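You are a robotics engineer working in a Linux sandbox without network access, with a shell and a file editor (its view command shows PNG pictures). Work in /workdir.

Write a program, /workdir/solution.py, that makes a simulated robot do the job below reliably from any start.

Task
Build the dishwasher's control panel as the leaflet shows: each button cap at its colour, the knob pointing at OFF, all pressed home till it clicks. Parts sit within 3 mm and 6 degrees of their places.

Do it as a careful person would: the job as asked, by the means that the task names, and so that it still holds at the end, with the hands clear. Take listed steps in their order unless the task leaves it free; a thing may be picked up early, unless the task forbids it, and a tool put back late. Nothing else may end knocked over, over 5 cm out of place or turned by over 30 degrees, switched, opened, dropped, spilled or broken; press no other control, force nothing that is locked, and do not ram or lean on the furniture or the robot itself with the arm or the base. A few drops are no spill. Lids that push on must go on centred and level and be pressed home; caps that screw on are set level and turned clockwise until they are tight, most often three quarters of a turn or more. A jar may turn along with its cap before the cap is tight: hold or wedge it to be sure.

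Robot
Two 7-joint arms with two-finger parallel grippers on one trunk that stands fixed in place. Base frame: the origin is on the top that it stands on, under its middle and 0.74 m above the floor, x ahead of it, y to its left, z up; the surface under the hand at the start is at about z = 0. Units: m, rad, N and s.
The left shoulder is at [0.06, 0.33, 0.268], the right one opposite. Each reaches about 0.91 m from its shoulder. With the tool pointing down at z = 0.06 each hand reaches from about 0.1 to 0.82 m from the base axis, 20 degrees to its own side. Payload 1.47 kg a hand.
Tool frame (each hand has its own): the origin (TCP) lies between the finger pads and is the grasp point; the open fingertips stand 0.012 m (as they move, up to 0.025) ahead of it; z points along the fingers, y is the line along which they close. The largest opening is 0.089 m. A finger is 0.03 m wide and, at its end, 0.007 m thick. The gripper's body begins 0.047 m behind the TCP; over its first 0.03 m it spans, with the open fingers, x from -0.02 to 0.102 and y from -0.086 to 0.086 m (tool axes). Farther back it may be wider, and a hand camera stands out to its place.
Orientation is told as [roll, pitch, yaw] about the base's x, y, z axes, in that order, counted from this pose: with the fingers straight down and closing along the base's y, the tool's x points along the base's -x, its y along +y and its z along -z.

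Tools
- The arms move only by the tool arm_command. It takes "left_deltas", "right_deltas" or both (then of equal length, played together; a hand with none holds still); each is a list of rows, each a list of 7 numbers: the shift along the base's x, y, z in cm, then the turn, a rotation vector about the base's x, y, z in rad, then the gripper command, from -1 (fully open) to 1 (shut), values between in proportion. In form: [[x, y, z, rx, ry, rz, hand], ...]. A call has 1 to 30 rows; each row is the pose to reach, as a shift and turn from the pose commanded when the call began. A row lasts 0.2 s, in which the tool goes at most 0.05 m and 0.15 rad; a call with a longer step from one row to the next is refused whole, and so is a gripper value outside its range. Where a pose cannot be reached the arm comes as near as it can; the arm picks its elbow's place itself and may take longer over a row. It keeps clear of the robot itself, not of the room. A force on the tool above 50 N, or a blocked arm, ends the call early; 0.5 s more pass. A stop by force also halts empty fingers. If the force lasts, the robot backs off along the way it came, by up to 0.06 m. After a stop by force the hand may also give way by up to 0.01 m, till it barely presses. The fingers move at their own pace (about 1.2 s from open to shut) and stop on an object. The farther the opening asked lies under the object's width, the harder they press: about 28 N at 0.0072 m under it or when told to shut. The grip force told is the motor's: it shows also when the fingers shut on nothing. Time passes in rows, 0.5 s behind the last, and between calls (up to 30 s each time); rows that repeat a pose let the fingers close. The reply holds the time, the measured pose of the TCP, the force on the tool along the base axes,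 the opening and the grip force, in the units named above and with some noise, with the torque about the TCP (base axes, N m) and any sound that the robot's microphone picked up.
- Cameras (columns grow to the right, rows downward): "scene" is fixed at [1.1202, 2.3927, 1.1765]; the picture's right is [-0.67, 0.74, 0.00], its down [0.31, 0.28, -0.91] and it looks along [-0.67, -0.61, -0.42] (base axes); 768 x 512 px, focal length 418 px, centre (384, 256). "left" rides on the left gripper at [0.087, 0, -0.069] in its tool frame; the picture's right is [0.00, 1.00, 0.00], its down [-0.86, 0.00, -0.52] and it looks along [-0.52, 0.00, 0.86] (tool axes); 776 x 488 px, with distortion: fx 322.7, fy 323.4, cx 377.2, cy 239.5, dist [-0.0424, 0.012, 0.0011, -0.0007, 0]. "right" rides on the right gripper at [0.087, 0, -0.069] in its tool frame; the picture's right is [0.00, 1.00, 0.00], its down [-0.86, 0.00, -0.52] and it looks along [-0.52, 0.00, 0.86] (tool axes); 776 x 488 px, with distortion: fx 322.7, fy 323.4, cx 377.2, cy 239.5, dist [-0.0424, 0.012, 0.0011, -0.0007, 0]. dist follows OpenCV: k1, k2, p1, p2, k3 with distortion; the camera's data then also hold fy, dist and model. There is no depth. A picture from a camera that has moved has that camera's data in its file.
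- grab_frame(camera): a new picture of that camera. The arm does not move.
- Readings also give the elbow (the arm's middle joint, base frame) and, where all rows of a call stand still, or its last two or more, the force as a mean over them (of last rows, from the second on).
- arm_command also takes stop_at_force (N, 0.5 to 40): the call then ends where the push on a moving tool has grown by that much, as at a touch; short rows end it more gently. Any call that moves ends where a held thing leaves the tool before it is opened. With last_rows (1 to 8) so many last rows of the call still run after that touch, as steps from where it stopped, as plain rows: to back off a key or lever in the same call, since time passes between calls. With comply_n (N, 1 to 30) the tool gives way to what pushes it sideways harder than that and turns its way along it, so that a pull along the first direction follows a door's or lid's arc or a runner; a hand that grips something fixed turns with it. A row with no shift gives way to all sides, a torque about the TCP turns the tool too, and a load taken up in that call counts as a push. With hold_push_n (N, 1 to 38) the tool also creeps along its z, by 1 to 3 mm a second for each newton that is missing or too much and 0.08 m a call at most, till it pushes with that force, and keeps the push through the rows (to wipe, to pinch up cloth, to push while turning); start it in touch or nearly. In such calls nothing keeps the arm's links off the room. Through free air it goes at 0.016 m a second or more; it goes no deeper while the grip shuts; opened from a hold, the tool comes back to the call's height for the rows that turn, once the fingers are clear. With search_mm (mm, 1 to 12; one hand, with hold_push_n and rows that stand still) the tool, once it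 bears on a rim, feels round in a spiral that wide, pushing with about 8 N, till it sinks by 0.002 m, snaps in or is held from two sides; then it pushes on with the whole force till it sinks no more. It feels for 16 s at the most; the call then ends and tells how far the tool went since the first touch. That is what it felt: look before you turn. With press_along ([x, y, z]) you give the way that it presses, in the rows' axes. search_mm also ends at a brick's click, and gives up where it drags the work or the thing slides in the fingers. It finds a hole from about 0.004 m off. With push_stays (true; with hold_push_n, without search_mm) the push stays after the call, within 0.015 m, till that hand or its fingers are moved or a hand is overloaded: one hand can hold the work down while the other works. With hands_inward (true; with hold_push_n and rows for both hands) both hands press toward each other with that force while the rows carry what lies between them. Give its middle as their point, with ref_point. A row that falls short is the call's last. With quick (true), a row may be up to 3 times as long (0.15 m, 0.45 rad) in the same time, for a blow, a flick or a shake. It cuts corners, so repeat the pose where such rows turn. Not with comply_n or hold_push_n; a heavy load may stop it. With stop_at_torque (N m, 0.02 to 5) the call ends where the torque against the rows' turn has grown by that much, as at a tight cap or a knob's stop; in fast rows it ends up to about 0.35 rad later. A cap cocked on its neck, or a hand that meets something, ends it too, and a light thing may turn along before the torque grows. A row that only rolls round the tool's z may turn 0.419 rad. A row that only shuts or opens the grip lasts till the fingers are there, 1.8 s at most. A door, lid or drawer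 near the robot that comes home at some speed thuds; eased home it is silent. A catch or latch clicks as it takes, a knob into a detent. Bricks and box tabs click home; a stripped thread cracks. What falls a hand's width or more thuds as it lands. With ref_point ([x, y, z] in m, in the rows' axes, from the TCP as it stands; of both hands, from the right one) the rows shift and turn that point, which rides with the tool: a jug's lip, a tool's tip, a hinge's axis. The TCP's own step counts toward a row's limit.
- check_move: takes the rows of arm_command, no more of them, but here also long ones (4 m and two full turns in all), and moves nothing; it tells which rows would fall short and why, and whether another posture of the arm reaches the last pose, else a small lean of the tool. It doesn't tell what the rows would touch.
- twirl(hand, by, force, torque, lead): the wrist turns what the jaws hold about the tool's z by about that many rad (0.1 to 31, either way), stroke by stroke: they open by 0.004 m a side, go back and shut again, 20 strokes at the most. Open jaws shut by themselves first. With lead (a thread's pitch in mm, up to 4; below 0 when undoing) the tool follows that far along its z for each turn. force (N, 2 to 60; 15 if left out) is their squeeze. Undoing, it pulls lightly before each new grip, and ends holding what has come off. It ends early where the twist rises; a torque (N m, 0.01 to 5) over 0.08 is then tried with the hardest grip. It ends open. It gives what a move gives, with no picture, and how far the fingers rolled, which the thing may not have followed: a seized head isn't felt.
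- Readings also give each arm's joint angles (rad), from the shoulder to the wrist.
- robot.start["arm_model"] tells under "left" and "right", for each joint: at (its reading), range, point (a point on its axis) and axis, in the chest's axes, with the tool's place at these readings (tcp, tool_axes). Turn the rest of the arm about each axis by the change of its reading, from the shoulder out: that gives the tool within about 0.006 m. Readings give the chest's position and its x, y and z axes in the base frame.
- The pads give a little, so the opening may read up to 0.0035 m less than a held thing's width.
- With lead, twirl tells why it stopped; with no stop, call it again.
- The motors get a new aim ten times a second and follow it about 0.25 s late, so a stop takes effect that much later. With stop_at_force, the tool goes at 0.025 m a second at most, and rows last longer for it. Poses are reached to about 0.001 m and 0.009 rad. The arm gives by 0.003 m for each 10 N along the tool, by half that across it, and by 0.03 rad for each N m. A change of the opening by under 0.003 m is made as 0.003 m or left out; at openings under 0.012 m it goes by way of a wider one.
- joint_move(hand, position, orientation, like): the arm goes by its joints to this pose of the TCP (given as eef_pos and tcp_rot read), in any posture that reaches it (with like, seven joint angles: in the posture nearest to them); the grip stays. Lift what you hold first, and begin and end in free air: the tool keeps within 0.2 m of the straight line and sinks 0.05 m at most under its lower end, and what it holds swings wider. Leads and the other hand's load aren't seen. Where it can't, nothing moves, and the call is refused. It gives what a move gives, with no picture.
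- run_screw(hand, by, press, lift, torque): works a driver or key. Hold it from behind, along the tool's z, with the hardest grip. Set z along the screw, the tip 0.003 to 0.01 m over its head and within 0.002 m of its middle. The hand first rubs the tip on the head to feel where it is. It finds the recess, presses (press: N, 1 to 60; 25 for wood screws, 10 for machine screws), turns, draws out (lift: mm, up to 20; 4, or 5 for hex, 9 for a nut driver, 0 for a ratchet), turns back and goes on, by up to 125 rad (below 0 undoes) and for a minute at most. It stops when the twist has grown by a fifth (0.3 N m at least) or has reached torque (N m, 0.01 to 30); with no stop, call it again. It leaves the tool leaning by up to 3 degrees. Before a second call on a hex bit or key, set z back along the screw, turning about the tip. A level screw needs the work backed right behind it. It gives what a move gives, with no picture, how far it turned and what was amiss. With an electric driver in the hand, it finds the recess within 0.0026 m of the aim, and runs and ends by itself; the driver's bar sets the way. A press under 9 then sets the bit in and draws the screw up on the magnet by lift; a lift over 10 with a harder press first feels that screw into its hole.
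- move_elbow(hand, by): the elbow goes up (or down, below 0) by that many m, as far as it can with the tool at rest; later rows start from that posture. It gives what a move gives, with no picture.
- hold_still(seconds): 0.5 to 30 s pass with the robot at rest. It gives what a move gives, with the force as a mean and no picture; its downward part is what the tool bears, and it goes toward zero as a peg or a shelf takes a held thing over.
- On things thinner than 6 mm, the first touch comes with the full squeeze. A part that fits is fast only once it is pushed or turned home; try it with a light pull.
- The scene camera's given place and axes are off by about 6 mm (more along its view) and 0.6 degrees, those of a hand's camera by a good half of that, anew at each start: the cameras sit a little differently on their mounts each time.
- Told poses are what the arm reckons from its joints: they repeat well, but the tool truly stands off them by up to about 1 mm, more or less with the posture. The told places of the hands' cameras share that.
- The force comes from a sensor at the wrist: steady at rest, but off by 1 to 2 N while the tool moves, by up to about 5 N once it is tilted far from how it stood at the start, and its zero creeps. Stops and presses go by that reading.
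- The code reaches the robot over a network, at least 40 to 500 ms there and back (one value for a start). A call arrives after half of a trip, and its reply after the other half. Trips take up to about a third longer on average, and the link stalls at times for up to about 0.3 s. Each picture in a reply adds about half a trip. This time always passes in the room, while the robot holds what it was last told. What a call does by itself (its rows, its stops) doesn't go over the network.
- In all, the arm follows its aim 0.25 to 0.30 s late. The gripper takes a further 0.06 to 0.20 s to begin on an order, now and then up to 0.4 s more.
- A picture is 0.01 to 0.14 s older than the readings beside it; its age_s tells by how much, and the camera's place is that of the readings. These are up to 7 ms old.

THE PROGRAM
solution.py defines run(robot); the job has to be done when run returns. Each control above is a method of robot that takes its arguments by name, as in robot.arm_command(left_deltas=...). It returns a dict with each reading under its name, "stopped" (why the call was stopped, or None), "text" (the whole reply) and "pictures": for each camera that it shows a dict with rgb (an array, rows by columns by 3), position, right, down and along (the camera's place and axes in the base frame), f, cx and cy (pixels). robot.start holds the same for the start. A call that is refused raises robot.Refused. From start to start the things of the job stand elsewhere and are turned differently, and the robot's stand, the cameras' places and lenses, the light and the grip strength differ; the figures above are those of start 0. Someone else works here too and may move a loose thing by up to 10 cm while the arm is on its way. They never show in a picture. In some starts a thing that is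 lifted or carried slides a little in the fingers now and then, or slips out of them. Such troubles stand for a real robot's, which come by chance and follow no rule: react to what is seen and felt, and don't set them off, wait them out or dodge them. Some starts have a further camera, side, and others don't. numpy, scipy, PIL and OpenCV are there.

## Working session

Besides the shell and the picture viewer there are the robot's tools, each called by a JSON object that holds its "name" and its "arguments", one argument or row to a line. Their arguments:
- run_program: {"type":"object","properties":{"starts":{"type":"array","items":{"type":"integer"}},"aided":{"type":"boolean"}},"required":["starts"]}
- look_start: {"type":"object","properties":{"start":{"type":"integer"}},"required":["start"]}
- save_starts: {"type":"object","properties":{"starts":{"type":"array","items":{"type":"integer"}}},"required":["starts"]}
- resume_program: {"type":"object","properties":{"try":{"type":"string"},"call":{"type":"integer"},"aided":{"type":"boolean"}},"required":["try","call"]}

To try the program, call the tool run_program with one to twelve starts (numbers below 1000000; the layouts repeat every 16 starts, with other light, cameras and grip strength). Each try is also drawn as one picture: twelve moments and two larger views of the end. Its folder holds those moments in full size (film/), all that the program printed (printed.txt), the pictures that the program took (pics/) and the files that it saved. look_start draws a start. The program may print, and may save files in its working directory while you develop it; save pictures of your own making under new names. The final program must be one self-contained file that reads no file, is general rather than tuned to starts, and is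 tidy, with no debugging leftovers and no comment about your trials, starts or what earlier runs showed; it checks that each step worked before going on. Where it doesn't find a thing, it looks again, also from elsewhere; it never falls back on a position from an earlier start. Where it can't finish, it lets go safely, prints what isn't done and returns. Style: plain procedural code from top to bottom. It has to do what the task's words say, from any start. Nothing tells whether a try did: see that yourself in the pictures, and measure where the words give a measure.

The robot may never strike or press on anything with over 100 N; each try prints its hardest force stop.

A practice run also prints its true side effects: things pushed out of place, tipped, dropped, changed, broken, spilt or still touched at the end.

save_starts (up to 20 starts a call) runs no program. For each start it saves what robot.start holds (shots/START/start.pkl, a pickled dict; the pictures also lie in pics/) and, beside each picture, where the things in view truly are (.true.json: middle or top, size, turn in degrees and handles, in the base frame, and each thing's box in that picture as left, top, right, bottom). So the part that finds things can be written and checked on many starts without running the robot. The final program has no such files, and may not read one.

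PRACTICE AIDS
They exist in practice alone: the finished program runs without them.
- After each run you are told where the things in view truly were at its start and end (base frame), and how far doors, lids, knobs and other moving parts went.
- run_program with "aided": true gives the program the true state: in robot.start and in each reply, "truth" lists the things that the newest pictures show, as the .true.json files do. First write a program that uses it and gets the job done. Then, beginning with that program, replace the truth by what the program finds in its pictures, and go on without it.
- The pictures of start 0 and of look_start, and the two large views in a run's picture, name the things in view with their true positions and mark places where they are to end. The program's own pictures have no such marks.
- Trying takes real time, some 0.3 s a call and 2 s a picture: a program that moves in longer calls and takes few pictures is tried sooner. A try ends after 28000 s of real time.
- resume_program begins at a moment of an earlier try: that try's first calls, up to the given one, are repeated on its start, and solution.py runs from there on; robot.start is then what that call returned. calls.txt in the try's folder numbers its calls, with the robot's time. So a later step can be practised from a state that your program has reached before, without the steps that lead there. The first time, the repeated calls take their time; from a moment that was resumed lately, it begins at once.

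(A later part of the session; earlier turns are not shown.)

```bash
cd /workdir && sed -n 1,420p main.py
```

```text
"""Builds the dishwasher's control panel with the left hand and its camera.

Parts are found by colour and shape, and measured by fitting their outlines to the picture.
Each one is gripped, lowered into its place by touch, let go and pressed home with the fingertips.
A part that has moved is looked for again, and one that has fallen over is tipped back onto its foot.
A pose is (x, y, z of the foot, yaw, pitch and, where it matters, roll) in the base frame; the tables are in mm.
"""
import cv2
import numpy as np
from scipy.optimize import least_squares
from scipy.spatial.transform import Rotation

MM = 0.001
UP = np.array([0.0, 0.0, 1.0])
SHOULDER = np.array([0.06, 0.33])
CAMERA_PLACE = np.array([0.087, 0.0, -0.069])
CAMERA_AXES = np.array([[0, 1, 0], [-0.8559, 0, -0.5171], [-0.5171, 0, 0.8559]])
FULL_OPENING = 0.089
FINGERTIP = 0.025
CARRY_HEIGHT = 0.078
HOVER = 0.024
MAX_LEAN = 0.46
TIPPING_LEAN = 1.05
MAX_MISSES = 10
LOOKOUTS = [(0.47, 0.2), (0.24, 0.2), (0.7, 0.2), (0.8, 0.33), (0.8, 0.05), (0.5, 0.03), (0.28, 0.05), (0.5, 0.38)]
NUDGES = [(0, 0), (0, 0), (2, 0), (-2, 0), (0, 2), (0, -2)]

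ARM = {}      # commanded pose and opening, width of what is gripped, last reply, whether a click was heard
SCENE = {}    # camera mount error, white balance, height of the sheet, loose parts, kinds of part that have fallen
WORK = {}     # pose of the case, what covers it, the solids built so far, pictures since it was last touched


# ---------------------------------------------------------------- the parts

def solid(x, y, size, low, high, bevel=0.0):
    """Corners of an upright box (size is length and width) or cylinder (size is the diameter)."""
    if np.ndim(size):
        unit = np.array([[1, 1], [-1, 1], [-1, -1], [1, -1]])
    else:
        angle = np.arange(32) * np.pi / 16
        unit = np.c_[np.cos(angle), np.sin(angle)]
    half = np.array(size) / 2
    rings = [(half, low), (half, high - bevel), (half - bevel, high)]
    return MM * np.vstack([np.c_[unit * h + (x, y), np.full(len(unit), z)] for h, z in rings])


def block(size, height, foot=2.0, bevel=0.0):
    """Outline and top face of a plain part, from the height at which its foot shows."""
    return [solid(0, 0, size, foot, height, bevel), solid(0, 0, np.array(size) - 2 * bevel, height, height)]


def on_side(corners, length, level):
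    """An upright solid laid down, with its top toward +x and its axis at this level."""
    return corners[:, ::-1] * (1, 1, -1) + MM * np.array([-length / 2, 0, level])


BUTTONS = (-44, -71, -98)
DIAL = -132
CASE = [solid(0, 0, (344, 84), 2.5, 35.5)]
WALLS = [solid(x, y, size, 0, 36) for x, y, size in
         ((0, -41, (344, 2)), (0, 41, (344, 2)), (-171, 0, (2, 84)), (171, 0, (2, 84)))]
BOARD = ([solid(0, 0, (316, 59.7), 0.2, 1.8), solid(18, 0, (24, 26), 2, 20, 1), solid(DIAL - 0.4, 0, 23.2, 2, 10.8),
          solid(-14, 0, (19, 38.6), 2, 6.5), solid(54.2, 0, 23, 4, 5.8), solid(54.2, 0, 18.1, 5.8, 5.8),
          solid(-148, -20, 7.5, 1.6, 1.6), solid(148, 0, 7.5, 1.6, 1.6)]
         + [solid(x, 0, (23.3, 27.4), 1.8, 4.8) for x in (86.4, 119.4)]
         + [solid(x, 0, 17.4, 2, 11) for x in BUTTONS])
FRONT = ([solid(0, 0, (345, 84.6), 5.5, 9), solid(39.5, 0, (71.5, 15.4), 9, 25, 2), solid(DIAL, 0, 18, 9, 9)]
         + [solid(x, 0, 14, 9, 9) for x in BUTTONS]
         + [solid(x, -20, (17.6, 7.5), 9, 9) for x in BUTTONS]
         + [solid(-14, y, 7, 9, 9) for y in (-11, 0, 11)])
POINTER = [solid(0, -10.3, (3.7, 14.5), 18.5, 18.5)]

# size, height: of the main body.  grip: where along it, how wide, and fingertips' height over its foot.
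# seat: height of its foot when it rests in its place, and the leeway of that.  top: of what is pressed, over its foot.
PARTS = {
    "case": dict(model=CASE, colour="grey", size=(344, 84), height=36),
    "circuit board": dict(model=BOARD, colour="green", size=(316, 60), height=2, badge=("yellow", 18, 20),
                          grip=(18, 26, 5), seat=(12, 2.5), top=20, clicks=False),
    "front": dict(model=FRONT, colour="white", size=(344, 84), height=9, badge=("teal", 55, 25),
                  grip=(22, 16, 11), seat=(32.4, 1.8), top=25, clicks=True),
    "relay": dict(model=block((15.8, 19.8), 18), colour="blue", size=(16, 20), height=18,
                  grip=(0, 20, 6), seat=(15.3, 1.7), top=18, clicks=True),
    "light guide": dict(model=block((12, 31.8), 20.5), colour="orange", size=(12, 32), height=20,
                        grip=(0, 32, 8), seat=(14, 2.5), top=28, clicks=False),
    "buzzer": dict(model=block(15.4, 16) + [solid(0, 0, 3.4, 16, 16)], colour="black", size=16, height=16,
                   grip=(0, 16, 6), seat=(15.3, 1.7), top=16, clicks=True),
    "stem": dict(model=block(12, 33, 13, 1.2), colour="plain", shade=(0.98, 9), size=12, height=33,
                 grip=(0, 12, 15), seat=(14, 2.5), top=33, clicks=False),
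    "dial shaft": dict(model=block(15.7, 36, 1.5, 1.3), colour="plain", shade=(0.55, 1.02), size=16, height=36,
                       grip=(0, 16, 18), seat=(14, 2.5), top=36, clicks=False),
    "knob": dict(model=block(35.3, 18, 1, 1), colour="black", size=36, height=18,
                 grip=(0, 36, 4), seat=(41.5, 2.5), top=18, clicks=True),
    **{colour + " cap": dict(model=block(19.1, 12, 0, 0.8), colour=colour, size=20, height=12,
                             grip=(0, 19.6, 2.5), seat=(41.5, 2.5), top=12, clicks=True)
       for colour in ("red", "yellow", "green")},
}
LONG = ("case", "circuit board", "front")
SMALL = [name for name in PARTS if name not in LONG]
ONE_WAY_ROUND = ("circuit board", "front", "knob", "light guide lying")

# The other stances in which a part can come to rest, and the ring in which each stem stands.
for name in [name for name in SMALL if not np.ndim(PARTS[name]["size"])]:
    width, length = PARTS[name]["grip"][1], PARTS[name]["height"]
    PARTS[name]["bare"] = [solid(0, 0, width - 0.4, 1, length, 1)]
    PARTS[name + " lying"] = dict(model=[on_side(solid(0, 0, width - 0.4, 0, length, 1), length, width / 2)],
                                  colour=PARTS[name]["colour"], shade=PARTS[name].get("shade"), size=(length, width),
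                                  height=width, grip=(0, width, max(2, width / 2 - 8)), top=width / 2 + 6)
PARTS["relay lying"] = dict(model=block((17.8, 19.8), 16, 0.7), colour="blue", size=(18, 20), height=16,
                            grip=(0, 20, 4), top=16)
PARTS["relay on end"] = dict(model=block((17.8, 15.8), 20, 0.7), colour="blue", size=(18, 16), height=20,
                             grip=(0, 16, 6), top=20)
PARTS["light guide lying"] = dict(colour="orange", size=(28, 32), height=12, grip=(0, 32, 2), top=12,
                                  model=[corners - (0.0037, 0, 0) for corners in block((20.5, 31.8), 12)]
                                  + [on_side(solid(0, y, 5, 20.5, 28, 1.5), 28, 6) for y in (-11, 0, 11)])
STANCES = {name: [stance for stance in PARTS if stance.startswith(name)] for name in SMALL}
PARTS.update({name + " upside down": PARTS[name] for name in SMALL}, ring=dict(size=21, height=13))

# Range of hue in degrees, and least saturation.
HUES = {"red": (-20, 15, 0.3), "orange": (17, 36, 0.5), "yellow": (38, 62, 0.42), "green": (105, 160, 0.17),
        "teal": (162, 195, 0.25), "blue": (200, 240, 0.3)}


# ---------------------------------------------------------------- geometry

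def rotation(yaw, pitch=0.0, roll=0.0):
    return Rotation.from_euler("xyz", [roll, pitch, yaw]).as_matrix()


def tool_turn(yaw, lean):
    """The tool's axes with the camera on the far side and the fingers leaning outward by lean."""
    return rotation(yaw, -lean) @ np.diag([1.0, -1.0, -1.0])


def placed(points, pose):
    return np.asarray(points) @ rotation(*pose[3:]).T + pose[:3]


def yaw_of(turn):
    return np.arctan2(turn[1, 0], turn[0, 0])


def wrap(angle, period=2 * np.pi):
    return (angle + period / 2) % period - period / 2


def angle_between(turn, other):
    return Rotation.from_matrix(turn @ other.T).magnitude()


def lean_for(point):
    """The lean at which the arm reaches a point on the sheet."""
    distance = np.linalg.norm(point[:2] - SHOULDER)
    return np.interp(distance, [0.1, 0.13, 0.152, 0.204, 0.256, 0.66, 0.7, 0.755, 0.8, 0.83, 0.86, 0.89],
                     [-0.55, -0.42, -0.3, -0.12, 0, 0, 0.15, 0.3, 0.42, 0.55, 0.7, 0.95])


def bearing_of(point):
    return np.arctan2(point[1] - SHOULDER[1], point[0] - SHOULDER[0])


def facing(point):
    """The yaw at which leaning helps the arm to reach a point."""
    bearing = bearing_of(point)
    return np.clip(bearing - np.clip(bearing, -0.25, 0.25), -0.6, 0.6) if abs(lean_for(point)) > 0.05 else 0.0


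def gap_to(points, name, pose):
    """Level distance of each point from a part."""
    local = (points - pose[:2]) @ rotation(pose[3])[:2, :2]
    half = MM * np.array(PARTS[name]["size"]) / 2
    if half.ndim:
        return np.linalg.norm(np.maximum(np.abs(local) - half, 0), axis=1)
    return np.linalg.norm(local, axis=1) - half


def is_raised(pose):
    return pose[2] > SCENE["sheet"] + 0.005


def room_at(points):
    """The level distance of each point from the nearest thing that stands higher than it."""
    local = (points - WORK["pose"][:3]) @ rotation(WORK["pose"][3])
    things = [(gap_to(points[:, :2], name, pose), MM * PARTS[name]["height"]) for name, pose in SCENE["loose"]]
    for corners in WORK["solids"]:
        low, high = corners.min(0), corners.max(0)
        things.append((np.linalg.norm((local - np.clip(local, low, high))[:, :2], axis=1), high[2]))
    return np.min([np.where(local[:, 2] < top, gap, 1.0) for gap, top in things], axis=0)


def is_free(pose):
    """Whether a part that is being looked for could be at this place, on the sheet or on the work."""
    point = pose[None, :2]
    on_work = gap_to(point, "case", WORK["pose"])[0] < 0.003
    if is_raised(pose):
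        return on_work and room_at(pose[None, :3] + 0.01 * UP)[0] > 0.002
    return not on_work and all(gap_to(point, name, at)[0] > 0.003 for name, at in SCENE["loose"] if name != "ring")


# ---------------------------------------------------------------- pictures

def take_view(robot):
    """A picture of the left camera, whose place is reckoned from the reading of the tool."""
    reply = note(robot.grab_frame(camera="left"))
    picture = reply["pictures"]["left"]
    u, _, vt = np.linalg.svd(np.array([picture["right"], picture["down"], picture["along"]]).T)
    log = cv2.GaussianBlur(np.log(picture["rgb"].astype(np.float32) + 40), (0, 0), 0.7)
    view = dict(picture, axes=u @ vt, tool=u @ vt @ CAMERA_AXES, tcp=tool_place(),
                tone=log @ np.float32([[0.2, 0.2, 0.2], [1, -1, 0], [0.5, 0.5, -1]]).T)
    view["free"] = clear_of_fingers(view, ARM["reply"]["left_opening"])
    return view


def camera(view, mount=None):
    mount = SCENE["mount"] if mount is None else mount
    eye = view["tcp"] + view["tool"] @ CAMERA_PLACE + view["axes"] @ mount[:3]
    return eye, view["axes"] @ Rotation.from_rotvec(mount[3:]).as_matrix()


def project(view, points, mount=None):
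    eye, axes = camera(view, mount)
    local = (points - eye) @ axes
    depth = np.maximum(local[..., 2], 1e-3)
    x, y = local[..., 0] / depth, local[..., 1] / depth
    k1, k2, p1, p2 = view["dist"][:4]
    r2 = np.minimum(x * x + y * y, 4)
    scale = 1 + k1 * r2 + k2 * r2 * r2
    return np.stack([view["f"] * (x * scale + 2 * p1 * x * y + p2 * (r2 + 2 * x * x)) + view["cx"],
                     view["fy"] * (y * scale + p1 * (r2 + 2 * y * y) + 2 * p2 * x * y) + view["cy"]], -1)


def lookup(image, pixels):
    """The image's values at these pixels; zero outside it."""
    grid = np.clip(pixels, -1e4, 1e4).astype(np.float32).reshape(-1, pixels.shape[-2], 2)
    return cv2.remap(image, grid, None, cv2.INTER_LINEAR).reshape(pixels.shape[:-1] + image.shape[2:])


def clear_of_fingers(view, opening):
    mask = np.zeros(view["rgb"].shape[:2], np.uint8)
    mask[5:-5, 5:-5] = 1
    tip = np.interp(opening, [0.04, 0.067, FULL_OPENING], [FINGERTIP, 0.02, 0.012])
    for side in (-1, 1):
        pad = np.array([(0.015, 0, 0), (-0.015, 0, 0), (-0.015, 0, -0.055)]) + (0, side * opening / 2, tip)
        inner = project(view, pad @ view["tool"].T + view["tcp"])
        outer = inner[0] + np.array([(280, 260), (135, 112), (92, 85), (58, 38), (24, -2)]) * (side, 1)
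        cv2.fillPoly(mask, [np.vstack([inner, (inner[2, 0], outer[0, 1]), outer]).astype(np.int32)], 0)
    return cv2.erode(mask, np.ones((5, 5), np.uint8)).astype(np.float32)


def white_of(view):
    """The colour cast, from the palest part of a picture."""
    pixels = view["rgb"].reshape(-1, 3).astype(np.float32)
    palest = pixels[(pixels.min(1) >= np.percentile(pixels.min(1), 88)) & (pixels.max(1) < 250)]
    return np.median(palest / palest.mean(1, keepdims=True), 0) if len(palest) else np.ones(3, np.float32)


def colours(view):
    """A mask for each colour, and under "shade" the brightness as a share of the wooden sheet's."""
    if "colours" not in view:
        rgb = cv2.GaussianBlur(view["rgb"].astype(np.float32), (0, 0), 0.8) / SCENE["white"] + 1
        hue, saturation, value = cv2.split(cv2.cvtColor(rgb, cv2.COLOR_RGB2HSV))
        hue = (hue + 60) % 360 - 60
        warmth = (rgb[..., 0] - rgb[..., 2]) / value
        masks = {name: (hue > low) & (hue < high) & (saturation > least) for name, (low, high, least) in HUES.items()}
        masks["wood"] = (hue > 15) & (hue < 58) & (warmth > 0.1) & (saturation < 0.45)
        wood = value[masks["wood"] & (view["free"] > 0)]
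        shade = value / np.median(wood if len(wood) > 5000 else value)
        masks["plain"] = (warmth < 0.1) & (saturation < 0.28)
        masks["white"] = masks["plain"] & (shade > 0.85)
        masks["grey"] = masks["plain"] & (shade <= 0.85)
        masks["black"] = (shade < 0.5) & (saturation < 0.35) & ((warmth < 0.1) | (shade < 0.27))
        view["colours"] = {name: mask * view["free"] for name, mask in masks.items()}
        view["colours"]["shade"] = shade
    return view["colours"]


def colour_share(view, colour, pose, x, y, z, radius):
    """How much of a level patch on a part has this colour; None where it is out of sight."""
    patch = MM * np.array([(x + i * radius, y + j * radius, z) for i in (-1, 0, 1) for j in (-1, 0, 1)])
    pixels = project(view, placed(patch, pose))
    seen = lookup(view["free"], pixels) > 0.99
    return lookup(colours(view)[colour], pixels)[seen].mean() if seen.sum() > 2 else None


def has_its_shade(views, name, pose, leeway=1.0):
    """The stems, the dial shaft and the case are told apart by how pale their tops are."""
    low, high = PARTS[name].get("shade") or (-np.inf, np.inf)
    shades = [colour_share(view, "shade", pose, 0, 0, PARTS[name]["height"], 2) for view in views]
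    return low / leeway < np.mean([shade for shade in shades if shade is not None] or [0]) < high * leeway


# ---------------------------------------------------------------- fitting outlines

def outline(view, model, pose):
    """Points on the outlines of a model's solids and the way these run there, in the model's frame."""
    eye = camera(view)[0]
    points, ways = [], []
    for corners in model:
        rays = placed(corners, pose) - eye
        hull = cv2.convexHull((rays[:, :2] / -rays[:, 2:]).astype(np.float32), returnPoints=False)
        ring = corners[hull[:, 0]]
        sides = np.roll(ring, -1, 0) - ring
        lengths = np.linalg.norm(sides, axis=1)
        ends = np.cumsum(lengths)
        count = int(np.clip(ends[-1] / 0.002, 12, 140))
        at = (np.arange(count) + 0.5) * ends[-1] / count
        i = np.searchsorted(ends, at)
        ways.append(sides[i] / lengths[i, None])
        points.append(ring[i] + ways[-1] * (at - ends[i] + lengths[i])[:, None])
    return np.vstack(points), np.vstack(ways)


def match_edges(view, model, pose, reach):
    """Looks up to reach pixels across the outline for edges.

    Gives the model's points that have one, the edges' pixels and normals, and how many points were in sight.
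    """
    points, ways = outline(view, model, pose)
    pixels = project(view, placed(points, pose))
    seen = lookup(view["free"], pixels) > 0.99
    points, ways, pixels = points[seen], ways[seen], pixels[seen]
    if not len(points):
        return points, pixels, pixels, 0
    along = project(view, placed(points + 1e-4 * ways, pose)) - pixels
    along /= np.linalg.norm(along, axis=1, keepdims=True) + 1e-12
    normal = np.c_[-along[:, 1], along[:, 0]]
    steps = np.arange(-reach - 1.5, reach + 1.51, 0.5)
    rays = pixels[:, None] + normal[:, None] * steps[:, None]
    profile = sum(lookup(view["tone"], rays + k * along[:, None]) for k in (-1.2, 0, 1.2)) / 3
    slope = np.linalg.norm(profile[:, 4:] - profile[:, :-4], axis=2) * (lookup(view["free"], rays[:, 2:-2]) > 0.5)
    best = (slope[:, 1:-1] / (1 + 0.5 * (steps[3:-3] / reach) ** 2)).argmax(1) + 1
    before, peak, after = (slope[np.arange(len(best)), best + k] for k in (-1, 0, 1))
    shift = steps[best + 2] + 0.25 * np.clip((before - after) / np.minimum(before - 2 * peak + after, -1e-6), -2, 2)
    good = (peak > 0.03) & (np.minimum(before, after) > 0) & (peak >= 0.98 * np.maximum(before, after))
    return points[good], (pixels + normal * shift[:, None])[good], normal[good], len(points)


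def misfit(view, edges, pose, mount=None):
    points, found, normal, _ = edges
    return ((project(view, placed(points, pose), mount) - found) * normal).sum(1)


def fit(views, model, pose, slack, reach=8):
    """Moves a pose, each number by about its slack at most, till the model's outline lies on edges.

    Gives the pose and the share of the outline in sight that does.
    """
    pose, slack, change = np.array(pose, float), np.array(slack, float), np.zeros(len(slack))
    for within in (reach, reach / 2, 2.5, 1.5):
        within = max(round(2 * within) / 2, 1.5)
        edges = [match_edges(view, model, pose + change * slack, within) for view in views]

        def residual(c):
            return np.concatenate([misfit(v, e, pose + c * slack) for v, e in zip(views, edges)] + [c])

        result = least_squares(residual, change, loss="cauchy", f_scale=within / 3, max_nfev=12)
        change = result.x
    return pose + change * slack, (np.abs(result.fun[:-len(slack)]) < 1).sum() / max(sum(e[3] for e in edges), 20)


def pointer_yaw(view, pose):
    """The yaw of the knob, taken as 0 where its white line points along -y."""
    yaws = np.radians(np.arange(-180, 180, 3))
    spokes = MM * np.array([[(side, -r, 18) for r in range(5, 15)] for side in (0, -4, 4)])
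    pixels = project(view, np.array([spokes @ rotation(yaw).T for yaw in yaws]) + pose[:3])
    tones = lookup(view["tone"][..., 0].copy(), pixels)
    rough = yaws[np.percentile(tones[:, 0] - tones[:, 1:].max(1), 30, axis=1).argmax()]
    unmasked = dict(view, free=np.ones_like(view["free"]))
    return fit([unmasked], POINTER, (*pose[:3], rough, 0), (0.003, 0.003, 0, 0.3, 0), 4)[0][3]


def measure(view, name, pose, rise=0.0, reach=8):
    """Fits a part that is about at this pose. Gives the pose and how well it fits: 0 if it isn't that part."""
    part = PARTS[name]
    is_box = np.ndim(part["size"]) > 0
    pose, share = fit([view], part["model"], pose, (0.005, 0.005, rise, 0.08 * is_box, 0, 0)[:len(pose)], reach)
    if name == "knob":
        pose[3] = pointer_yaw(view, pose)
    colour, x, z = part.get("badge", (part["colour"], 0, part["height"]))
    coloured = colour_share(view, colour, pose, x, 0, z, min(np.min(part["size"]) / 4, 5))
    despite_glare = name == "case" or (name not in LONG and share > 0.4)
    return pose, share if despite_glare or (coloured or 0) > 0.3 else 0.0


# ---------------------------------------------------------------- finding things

def stencils(size, yaw, step):
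    """Weights that average over a part's footprint, and over a band round it."""
    half = MM * np.array(size) / 2
    count = int((np.linalg.norm(half) + 5 * step) / step)
    grid = np.stack(np.meshgrid(*[np.arange(-count, count + 1) * step] * 2), -1) @ rotation(yaw)[:2, :2]
    outside = (np.abs(grid) - half).max(-1) if half.ndim else np.linalg.norm(grid, axis=-1) - half
    masks = outside < -0.3 * step, (outside > 0.7 * step) & (outside < 4 * step)
    return [(mask / mask.sum()).astype(np.float32) for mask in masks]


def candidates(view, name, z):
    """Rough poses at which a picture shows a patch of a part's colour and shape."""
    part, masks = PARTS[name], colours(view)
    step, span, yaws = (0.004, 0.44, 45) if name in LONG else (0.0015, 0.3, 8 if np.ndim(part["size"]) else 1)
    eye, axes = camera(view)
    middle = eye + axes[:, 2] * (z - eye[2]) / axes[2, 2]
    x, y = np.meshgrid(*[middle[k] + np.arange(-span, span, step) for k in (0, 1)])
    levels = [project(view, np.stack([x, y, np.full_like(x, z + h * MM * part["height"])], -1)) for h in (0.45, 1)]
    own, wood, seen = (sum(lookup(mask, level) for level in levels) / 2
                       for mask in (masks[part["colour"]], masks["wood"], view["free"]))
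    score, best_yaw = np.zeros(x.shape), np.zeros(x.shape)
    for yaw in np.arange(yaws) * np.pi / yaws - np.pi / 2 * (yaws > 1):
        inside, band = stencils(part["size"], yaw, step)
        own_in, seen_in, own_by, seen_by, wood_by = (
            cv2.filter2D(image, -1, weights, borderType=cv2.BORDER_CONSTANT)
            for image, weights in ((own, inside), (seen, inside), (own, band), (seen, band), (wood, band)))
        value = own_in / np.maximum(seen_in, 0.9) - own_by / np.maximum(seen_by, 0.3)
        if z < SCENE["sheet"] + 0.005:
            value *= wood_by > 0.25 * np.maximum(seen_by, 0.3)
        best_yaw[value > score] = yaw
        score = np.maximum(score, value)
    poses = []
    while score.max() > 0.3 and len(poses) < (2 if name in LONG else 8):
        peak = np.unravel_index(score.argmax(), score.shape)
        poses.append(np.array([x[peak], y[peak], z, best_yaw[peak], 0]))
```

```bash
cd /workdir && sed -n 420,820p main.py
```

```text
        poses.append(np.array([x[peak], y[peak], z, best_yaw[peak], 0]))
        score[gap_to(np.c_[x.ravel(), y.ravel()], name, poses[-1]).reshape(x.shape) < 0.01] = 0
    return poses


def spot(view, name, z=None, rise=0.0):
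    """All parts of one kind that stand upright in a picture, best first: how well each fits, and its pose."""
    found = []
    for rough in candidates(view, name, SCENE["sheet"] if z is None else z):
        ways = (0, np.pi) if "badge" in PARTS[name] else (0,)
        pose, share = max((measure(view, name, rough + (0, 0, 0, way, 0), rise, 8 if name in LONG else 4)
                           for way in ways), key=lambda result: result[1])
        if share > (0.3 if name in LONG else 0.45) and has_its_shade([view], name, pose):
            found.append((share, pose))
    return sorted(found, key=lambda result: -result[0])


def look_from(robot, eye, yaw, lean):
    turn = tool_turn(yaw, lean)
    rise_to_carry_height(robot)
    move(robot, eye - turn @ CAMERA_PLACE, turn)
    return take_view(robot)


def look_at(robot, x, y):
    """A picture from high above, with this place on the sheet near its middle."""
    marks = [0.13, 0.24, 0.47, 0.7, 0.95]
    eye = (np.interp(x, marks, [0.34, 0.36, 0.5, 0.7, 0.8]), np.clip(y, 0, 0.45), np.interp(x, [0.5, 0.9], [0.36, 0.3]))
    return look_from(robot, np.array(eye), 0, np.interp(x, marks, [0.1, 0.2, 0.45, 0.55, 0.7]))


def lookouts(near):
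    """Where to look: first where the part was last, then elsewhere."""
    return ([] if near is None else [near[:2]]) + LOOKOUTS


def find_long(robot, name, near=None, z=None, rise=0.0):
    """Looks for the case, the circuit board or the front. Gives its pose or None."""
    set_opening(robot, FULL_OPENING)
    for x, y in lookouts(near):
        found = spot(look_at(robot, x, y), name, z, rise)
        if found:
            return found[0][1]
    return None


def blob_middle(view, colour, point):
    """The middle of the patch of this colour that is largest, and near where this point shows."""
    _, _, stats, middles = cv2.connectedComponentsWithStats(colours(view)[colour].astype(np.uint8))
    merit = stats[1:, cv2.CC_STAT_AREA] / (np.linalg.norm(middles[1:] - project(view, point), axis=1) + 60)
    return middles[1 + merit.argmax()] if len(merit) else project(view, point)


def find_askew(robot, name, near):
    """Measures a long part that has fallen and may lie tilted: first its handle, then its outline. Its pose or None."""
    colour, _, top = PARTS[name]["badge"]
    handle = PARTS[name]["model"][1].mean(0) * (1, 1, 0) + MM * (top - 9) * UP
    guess = placed(handle, near)
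    set_opening(robot, FULL_OPENING)
    views = [look_from(robot, np.array([guess[0], guess[1] + 0.12 * side, 0.26]), 1.4 * side, 0) for side in (-1, 1)]
    pixels = [blob_middle(view, colour, guess) for view in views]
    point = least_squares(lambda p: np.ravel([project(view, p) for view in views]) - np.ravel(pixels), guess).x
    if np.linalg.norm(point - guess) > 0.12:
        return None
    starts = [(near[3] + yaw, 0, roll) for yaw in np.arange(-3, 4) * 0.07 for roll in np.arange(-2, 3) * 0.25]
    slack = (0.004, 0.004, 0.004, 0.05, 0.06, 0.15)
    pose, share = max((fit(views, PARTS[name]["model"], (*(point - rotation(*turn) @ handle), *turn), slack, 10)
                       for turn in starts), key=lambda result: result[1])
    return pose if share > 0.3 else None


def best_stance(views, name, rough):
    """How well a small part fits at about this place, in the stance that fits best; that stance; and its pose."""
    results, rise = [], 0.002 * (is_raised(rough) and len(views) > 1)
    for stance in STANCES[name]:
        part = PARTS[stance]
        is_box = np.ndim(part["size"]) > 0
        model = part["model"] if is_box else part["bare"]
        patches = [at for at in candidates(views[0], stance, rough[2]) if np.linalg.norm(at[:2] - rough[:2]) < 0.015]
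        turns = np.arange(12 if stance in ONE_WAY_ROUND else 6) * np.pi / 6 if is_box else [0]
        for start in [rough] + [(*patch[:3], yaw, 0) for patch in patches[:1] for yaw in turns]:
            pose = fit(views, model, start, (0.005, 0.005, rise, 0.2 * is_box, 0))[0]
            shares = [fit([view], model, pose, (0.002, 0.002, 0, 0.03 * is_box, 0), 4)[1] for view in views]
            results.append((np.mean(shares), stance, pose))
    return max(results, key=lambda result: result[0])


def stands_on_its_top(views, name, pose):
    """The buzzer and the knob have a pale mark on top, and a cap is hollow below."""
    part, angles = PARTS[name], np.arange(48) * np.pi / 24
    radii = part["size"] * np.r_[np.linspace(0, 0.33, 8), 0.41]
    face = pose[:3] + MM * np.array([[(r * np.cos(a), r * np.sin(a), part["height"]) for a in angles] for r in radii])
    tones = [lookup(view["tone"][..., 0].copy(), project(view, face)) for view in views]
    contrast = np.array([tone[:-1] - np.median(tone[-1]) for tone in tones]).reshape(len(views), -1)
    if part["colour"] == "black":
        return contrast.max(1).mean() < 0.18
    return name.endswith("cap") and contrast.min(1).mean() < -0.27


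def examine(robot, name, rough):
    """Looks closely, from two sides, at what lies here. Gives its stance and pose, or None if it isn't this part."""
    views = []
    for roll in (-0.6, 0.6):
        turn = tool_turn(facing(rough), lean_for(rough)) @ rotation(roll)
        move(robot, rough[:3] - 0.078 * turn[:, 2] / abs(turn[2, 2]), turn)
        views.append(take_view(robot))
    share, stance, pose = best_stance(views, name, rough)
    # The dark sockets and corners inside the case are easily taken for a black part.
    least = {"black": 0.58 if is_raised(pose) else 0.39, "plain": 0.39}.get(PARTS[name]["colour"], 0.31)
    if share < least or not has_its_shade(views, stance, pose, 1.1):
        return None
    if not np.ndim(PARTS[stance]["size"]) and stands_on_its_top(views, name, pose):
        stance += " upside down"
    if stance == "knob":
        pose[3] = pointer_yaw(views[0], pose)
    for i, (kind, at) in enumerate(SCENE["loose"]):
        if kind in SMALL and np.linalg.norm(at[:2] - pose[:2]) < 0.05:
            seen, share = measure(views[0], kind, at)
            SCENE["loose"][i] = (kind, seen if share > 0.45 else at)
    return stance, pose


def find_small(robot, name, near):
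    """Looks for a small part in any stance; if it has fallen, also on the work. Gives its stance and pose, or None."""
    levels, examined = [SCENE["sheet"]], []
    if name in SCENE["fallen"]:
        levels.append(SCENE["sheet"] + cover_height() + MM * PARTS[WORK["cover"]]["height"])
    set_opening(robot, FULL_OPENING)
    for x, y in lookouts(near):
        view = look_at(robot, x, y)
        roughs = [pose for z in levels for stance in STANCES[name] for pose in candidates(view, stance, z)
                  if is_free(pose) and np.linalg.norm(pose[:2] - SHOULDER) < 0.9]
        for rough in sorted(roughs, key=lambda pose: np.linalg.norm(pose[:2] - (x, y))):
            if all(np.linalg.norm(rough[:3] - other[:3]) > 0.012 for other in examined):
                share, _, pose = best_stance([view], name, rough)
                if share > 0.4:
                    examined.append(rough)
                    found = examine(robot, name, pose)
                    if found:
                        return found
    return None


def calibrate(views, poses):
    """Fits the camera's mount, the sheet's height and the long parts' poses to pictures from several sides."""
    def unpack(x):
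        return [np.array([a, b, x[6], yaw, 0]) for a, b, yaw in x[7:].reshape(-1, 3)]

    x = np.r_[SCENE["mount"], SCENE["sheet"], np.ravel([pose[[0, 1, 3]] for pose in poses])]
    for reach in (18, 12, 8, 5, 3, 2, 1.5):
        edges = [(view, k, match_edges(view, PARTS[name]["model"][:1 if reach > 5 else None], pose, reach))
                 for view in views for k, (name, pose) in enumerate(zip(LONG, unpack(x)))]

        def residual(x):
            poses = unpack(x)
            return np.concatenate([misfit(v, e, poses[k], x[:6]) for v, k, e in edges] + [x[:6] / 0.01])

        result = least_squares(residual, x, loss="cauchy", f_scale=reach / 3, x_scale=1e-3, max_nfev=10)
        x = result.x
        SCENE.update(mount=x[:6], sheet=x[6])
    return unpack(x), (np.abs(result.fun) < 1).sum() / max(sum(e[3] for _, _, e in edges), 1)


def label_side(views, pose):
    """Above 0 where the case's yellow label is on the +y wall of this pose, below 0 where it is on the other."""
    votes = 0
    for view in views:
        side = (rotation(pose[3]).T @ (camera(view)[0] - pose[:3]))[1]
        if abs(side) > 0.08:
            shares = [colour_share(view, "yellow", pose, x, 42 * np.sign(side), z, 0)
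                      for x in range(-22, 23, 4) for z in (16, 20, 24)]
            if None not in shares:
                votes += np.sign(side) * (np.mean(shares) - 0.15)
    return votes


def marked_caps(views, front):
    """The cap for each button, read from the marks on the front."""
    def share(colour, x):
        return sum(colour_share(view, colour, front, x, -20, 9, 2) or 0 for view in views)

    return [(max(("red", "yellow", "green"), key=lambda colour: share(colour, x)) + " cap", x) for x in BUTTONS]


def list_small_parts(views, wanted):
    """Notes where the wanted small parts stand, going by the sightings that fit best."""
    sightings = [(share, name, pose) for name in SMALL for view in views for share, pose in spot(view, name)]
    for _, name, pose in sorted(sightings, key=lambda sighting: -sighting[0]):
        if name in wanted and is_free(pose):
            wanted.remove(name)
            SCENE["loose"] += [(name, pose)] + [("ring", pose)] * (name == "stem")


def survey(robot):
    """Finds all parts and calibrates the camera. Gives the steps of the leaflet, or None."""
    overviews = [look_at(robot, x, y) for x, y in LOOKOUTS[:3]]
    SCENE["white"] = white_of(overviews[0])
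    poses = []
    for name in LONG:
        found = spot(overviews[0], name, rise=0.01)
        poses.append(found[0][1] if found else find_long(robot, name, rise=0.01))
        if poses[-1] is None:
            print("Can't find the %s." % name)
            return None
    SCENE["sheet"] = np.median([pose[2] for pose in poses])
    middle = np.array([*poses[0][:2], 0.23])
    views = [look_from(robot, middle + offset, yaw, lean) for offset, yaw, lean in
             (((0.02, 0, 0.01), 0, 0.45), ((0, -0.145, 0), -1.4, 0), ((0.09, 0, 0), 0, 0), ((0, 0.145, 0), 1.4, 0))]
    (case, board, front), share = calibrate(views + overviews[::2], poses)
    caps = marked_caps(views, front)
    if share < 0.3 or len({name for name, _ in caps}) < len(caps):
        print("The pictures of the case, the circuit board and the front don't agree.")
        return None
    case[3] = wrap(case[3] + np.pi * (label_side(views, case) < 0))
    WORK.update(pose=case, cover="case", solids=list(WALLS), views=views)
    SCENE["homes"] = {"circuit board": board, "front": front}
    SCENE["loose"] = list(SCENE["homes"].items())
    steps = ([("circuit board", 0), ("relay", 119.4), ("relay", 86.5), ("light guide", -14), ("buzzer", 54.2)]
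             + [("stem", x) for x in BUTTONS] + [("dial shaft", DIAL), ("front", 0)] + caps + [("knob", DIAL)])
    list_small_parts(overviews, [name for name, _ in steps])
    return steps


# ---------------------------------------------------------------- keeping track of the case

def cover_height():
    return MM * PARTS[WORK["cover"]].get("seat", (0,))[0]


def work_model():
    raised = [corners + cover_height() * UP for corners in PARTS[WORK["cover"]]["model"]]
    return CASE + raised[1:] if WORK["cover"] == "circuit board" else raised


def track_work(view):
    """Brings the case's pose up to date with a new picture; False if it doesn't show the case there."""
    slack = (0.003, 0.003, 0, 0.02, 0)
    pose, share = fit([view], work_model(), WORK["pose"], slack)
    if share < 0.25:
        return False
    if np.linalg.norm(pose[:2] - WORK["pose"][:2]) > 0.003:
        WORK.update(pose=pose, views=[])
    WORK["views"].append(view)
    WORK["pose"] = fit(WORK["views"], work_model(), pose, slack, 3)[0]
    return True


def locate_work(robot):
    """With an empty hand: measures the case from above both ends, and searches for it if it has gone."""
    for _ in range(2):
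        ends = [placed([x, 0, 0.07], WORK["pose"]) for x in (-0.07, 0.08)]
        yaw = wrap(WORK["pose"][3], np.pi)
        if all([track_work(look_from(robot, end + rotation(yaw) @ (0.05, 0, 0.13), yaw, 0.1)) for end in ends]):
            return True
        found = find_long(robot, WORK["cover"], WORK["pose"], SCENE["sheet"] + cover_height())
        if found is None:
            return False
        yaw = WORK["pose"][3] + wrap(found[3] - WORK["pose"][3], np.pi)
        WORK.update(pose=np.array([*found[:2], SCENE["sheet"], yaw, 0]), views=[])
    return False


def place_on_work(name, x, nudge=(0, 0)):
    """The pose of a part in its place."""
    foot = placed(MM * np.array([x + nudge[0], nudge[1], PARTS[name]["seat"][0]]), WORK["pose"])
    return np.array([*foot, WORK["pose"][3] if name in ONE_WAY_ROUND else wrap(WORK["pose"][3], np.pi), 0])


# ---------------------------------------------------------------- moving the arm

def note(reply):
    if "left_eef_pos" in reply:
        ARM["reply"] = reply
    if any(word in str(reply.get("heard", "")) for word in ("snap", "click")):
        ARM["clicked"] = True
    return reply


def tool_place(hand="left"):
    return np.array(ARM["reply"][hand + "_eef_pos"])


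def tool_axes(hand="left"):
    return Rotation.from_euler("xyz", ARM["reply"][hand + "_tcp_rot"]).as_matrix() @ np.diag([-1.0, 1.0, -1.0])


def straight_rows(shift, turn_from, turn_to, opening, step):
    twist = Rotation.from_matrix(turn_to @ turn_from.T).as_rotvec()
    count = int(np.clip(np.ceil(max(np.linalg.norm(shift) / step, np.linalg.norm(twist) / 0.13)), 1, 30))
    grip = float(np.clip(1 - 2 * opening / FULL_OPENING, -1, 1))
    return [(np.r_[100 * shift, twist] * i / count).tolist() + [grip] for i in range(1, count + 1)]


def move(robot, place, turn=None, step=0.04, **options):
    """Moves the left tool in a straight line; False if it was stopped or fell short."""
    turn = ARM["turn"] if turn is None else turn
    rows = straight_rows(place - ARM["place"], ARM["turn"], turn, ARM["opening"], step)
    stopped = note(robot.arm_command(left_deltas=rows, **options))["stopped"]
    twist = angle_between(tool_axes(), turn)
    if stopped or np.linalg.norm(tool_place() - place) > 0.007 or twist > 0.06:
        ARM.update(place=tool_place(), turn=turn if twist < 0.02 else tool_axes())
        return False
    ARM.update(place=np.array(place), turn=turn)
    return True


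def settle(robot, place, turn=None, step=0.04):
    """Moves to a pose and corrects what the readings then show to be left over."""
    turn = ARM["turn"] if turn is None else turn
    move(robot, place, turn, step)
    for _ in range(4):
        error, twisted = place - tool_place(), angle_between(tool_axes(), turn) > 0.008
        if np.linalg.norm(error[:2]) < 0.00045 and abs(error[2]) < 0.0015 and not twisted:
            break
        ARM["place"] = place - error * (1 if np.linalg.norm(error) > 0.001 else 0.7)
        if twisted:
            ARM["turn"] = tool_axes()
        move(robot, place, turn)
    return np.linalg.norm(place - tool_place()) < 0.003


def set_opening(robot, opening):
    if opening != ARM["opening"]:
        ARM["opening"] = opening
        move(robot, ARM["place"])


def tip_drop(turn):
    """How far the lowest corner of the fingertips lies below the TCP."""
    return FINGERTIP * abs(turn[2, 2]) + 0.015 * abs(turn[2, 0])


def at_carry_height(place, turn):
    return np.array([*place[:2], SCENE["sheet"] + CARRY_HEIGHT + tip_drop(turn)])


def rise_to_carry_height(robot):
    above = at_carry_height(ARM["place"], ARM["turn"])
    return ARM["place"][2] > above[2] - 0.003 or move(robot, above, step=0.02)


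def travel(robot, place, turn):
    """Goes over everything to the point above this place; False if it was stopped."""
    return rise_to_carry_height(robot) and move(robot, np.maximum(at_carry_height(place, turn), place), turn)


def touch_down(robot, depth, force):
    """Goes straight down till the force is felt; False if it never was."""
    return not move(robot, ARM["place"] - depth * UP, step=0.002, stop_at_force=force)


def push_down(robot, force):
    """Pushes on something firm. The aim slants toward the shoulder, which the arm's give turns into a plumb push."""
    outward = np.r_[ARM["place"][:2] - SHOULDER, 0]
    reach = np.linalg.norm(outward)
    way = -UP - np.interp(reach, [0.36, 0.59], [0.55, 0.42]) * outward / reach
    move(robot, ARM["place"] + 0.035 * way, step=0.0022, stop_at_force=force)


def get_ready(robot):
    """Parks the right hand high up and brings the left one over the sheet."""
    place = tool_place("right")
    for target, turn in (((*place[:2], max(place[2], 0.4)), tool_axes("right")),
                         ((0.53, -0.14, 0.47), tool_turn(np.pi - 0.35, 0))):
        rows = straight_rows(np.array(target) - tool_place("right"), tool_axes("right"), turn, FULL_OPENING, 0.04)
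        note(robot.arm_command(right_deltas=rows))
    ARM.update(place=np.array([0.45, 0.25, 0.27]), turn=tool_turn(0, 0.3), opening=FULL_OPENING)
    note(robot.joint_move(hand="left", position=ARM["place"].tolist(), orientation=[0, 0.3, np.pi],
                          like=[0.2, -0.3, 0, 2.3, 0, 0.9, 0.2]))


# ---------------------------------------------------------------- picking up

def grip_yaws(name, pose):
    """The yaws at which the hand can grip a part, the usual one first."""
    square, along_case = wrap(pose[3], np.pi), wrap(WORK["pose"][3], np.pi)
    if name in LONG or name == "knob":
        turn = wrap(WORK["pose"][3] - pose[3])
        usual = min((square - np.pi, square, square + np.pi), key=lambda yaw: max(abs(yaw), abs(wrap(yaw + turn))))
        return [usual] + [usual + change for change in (-0.4, -0.2, 0.2, 0.4) if name == "knob"]
    if np.ndim(PARTS[name]["size"]):
        bases = (square, along_case) if is_raised(pose) else (square,)
        return [yaw for base in bases for yaw in (base, base - np.copysign(np.pi / 2, base))]
    return (along_case if is_raised(pose) else facing(pose)) + 0.4 * np.array([0, 1, -1, 2, -2, 3, -3, 4, -4])


def crowding(tips, yaw, span):
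    """A cost for how far the open fingers, which grow thicker upward, would run into things on their way down."""
    x, y, z = np.meshgrid(np.linspace(-0.015, 0.015, 9), np.linspace(-1, 1, 21), [0, 0.008, 0.016, 0.024])
    points = np.c_[x.ravel(), (y * (span / 2 + 0.007 + 0.3 * z)).ravel(), z.ravel()]
    tight = np.clip(1 - room_at(placed(points, (*tips, yaw))) / 0.0015, 0, 1)
    return 3 * tight.max() + 150 * np.mean(tight * (1.15 - np.abs(y.ravel())))


def plan_grip(name, pose, rank):
    """The best way to grip a part, or a lesser one.

    Gives the hand's yaw and lean, its shift along the pads, the part's width between them and the play at each side.
    """
    part, yaws, plans = PARTS[name], grip_yaws(name, pose), []
    along, width, tips = MM * np.array(part["grip"])
```

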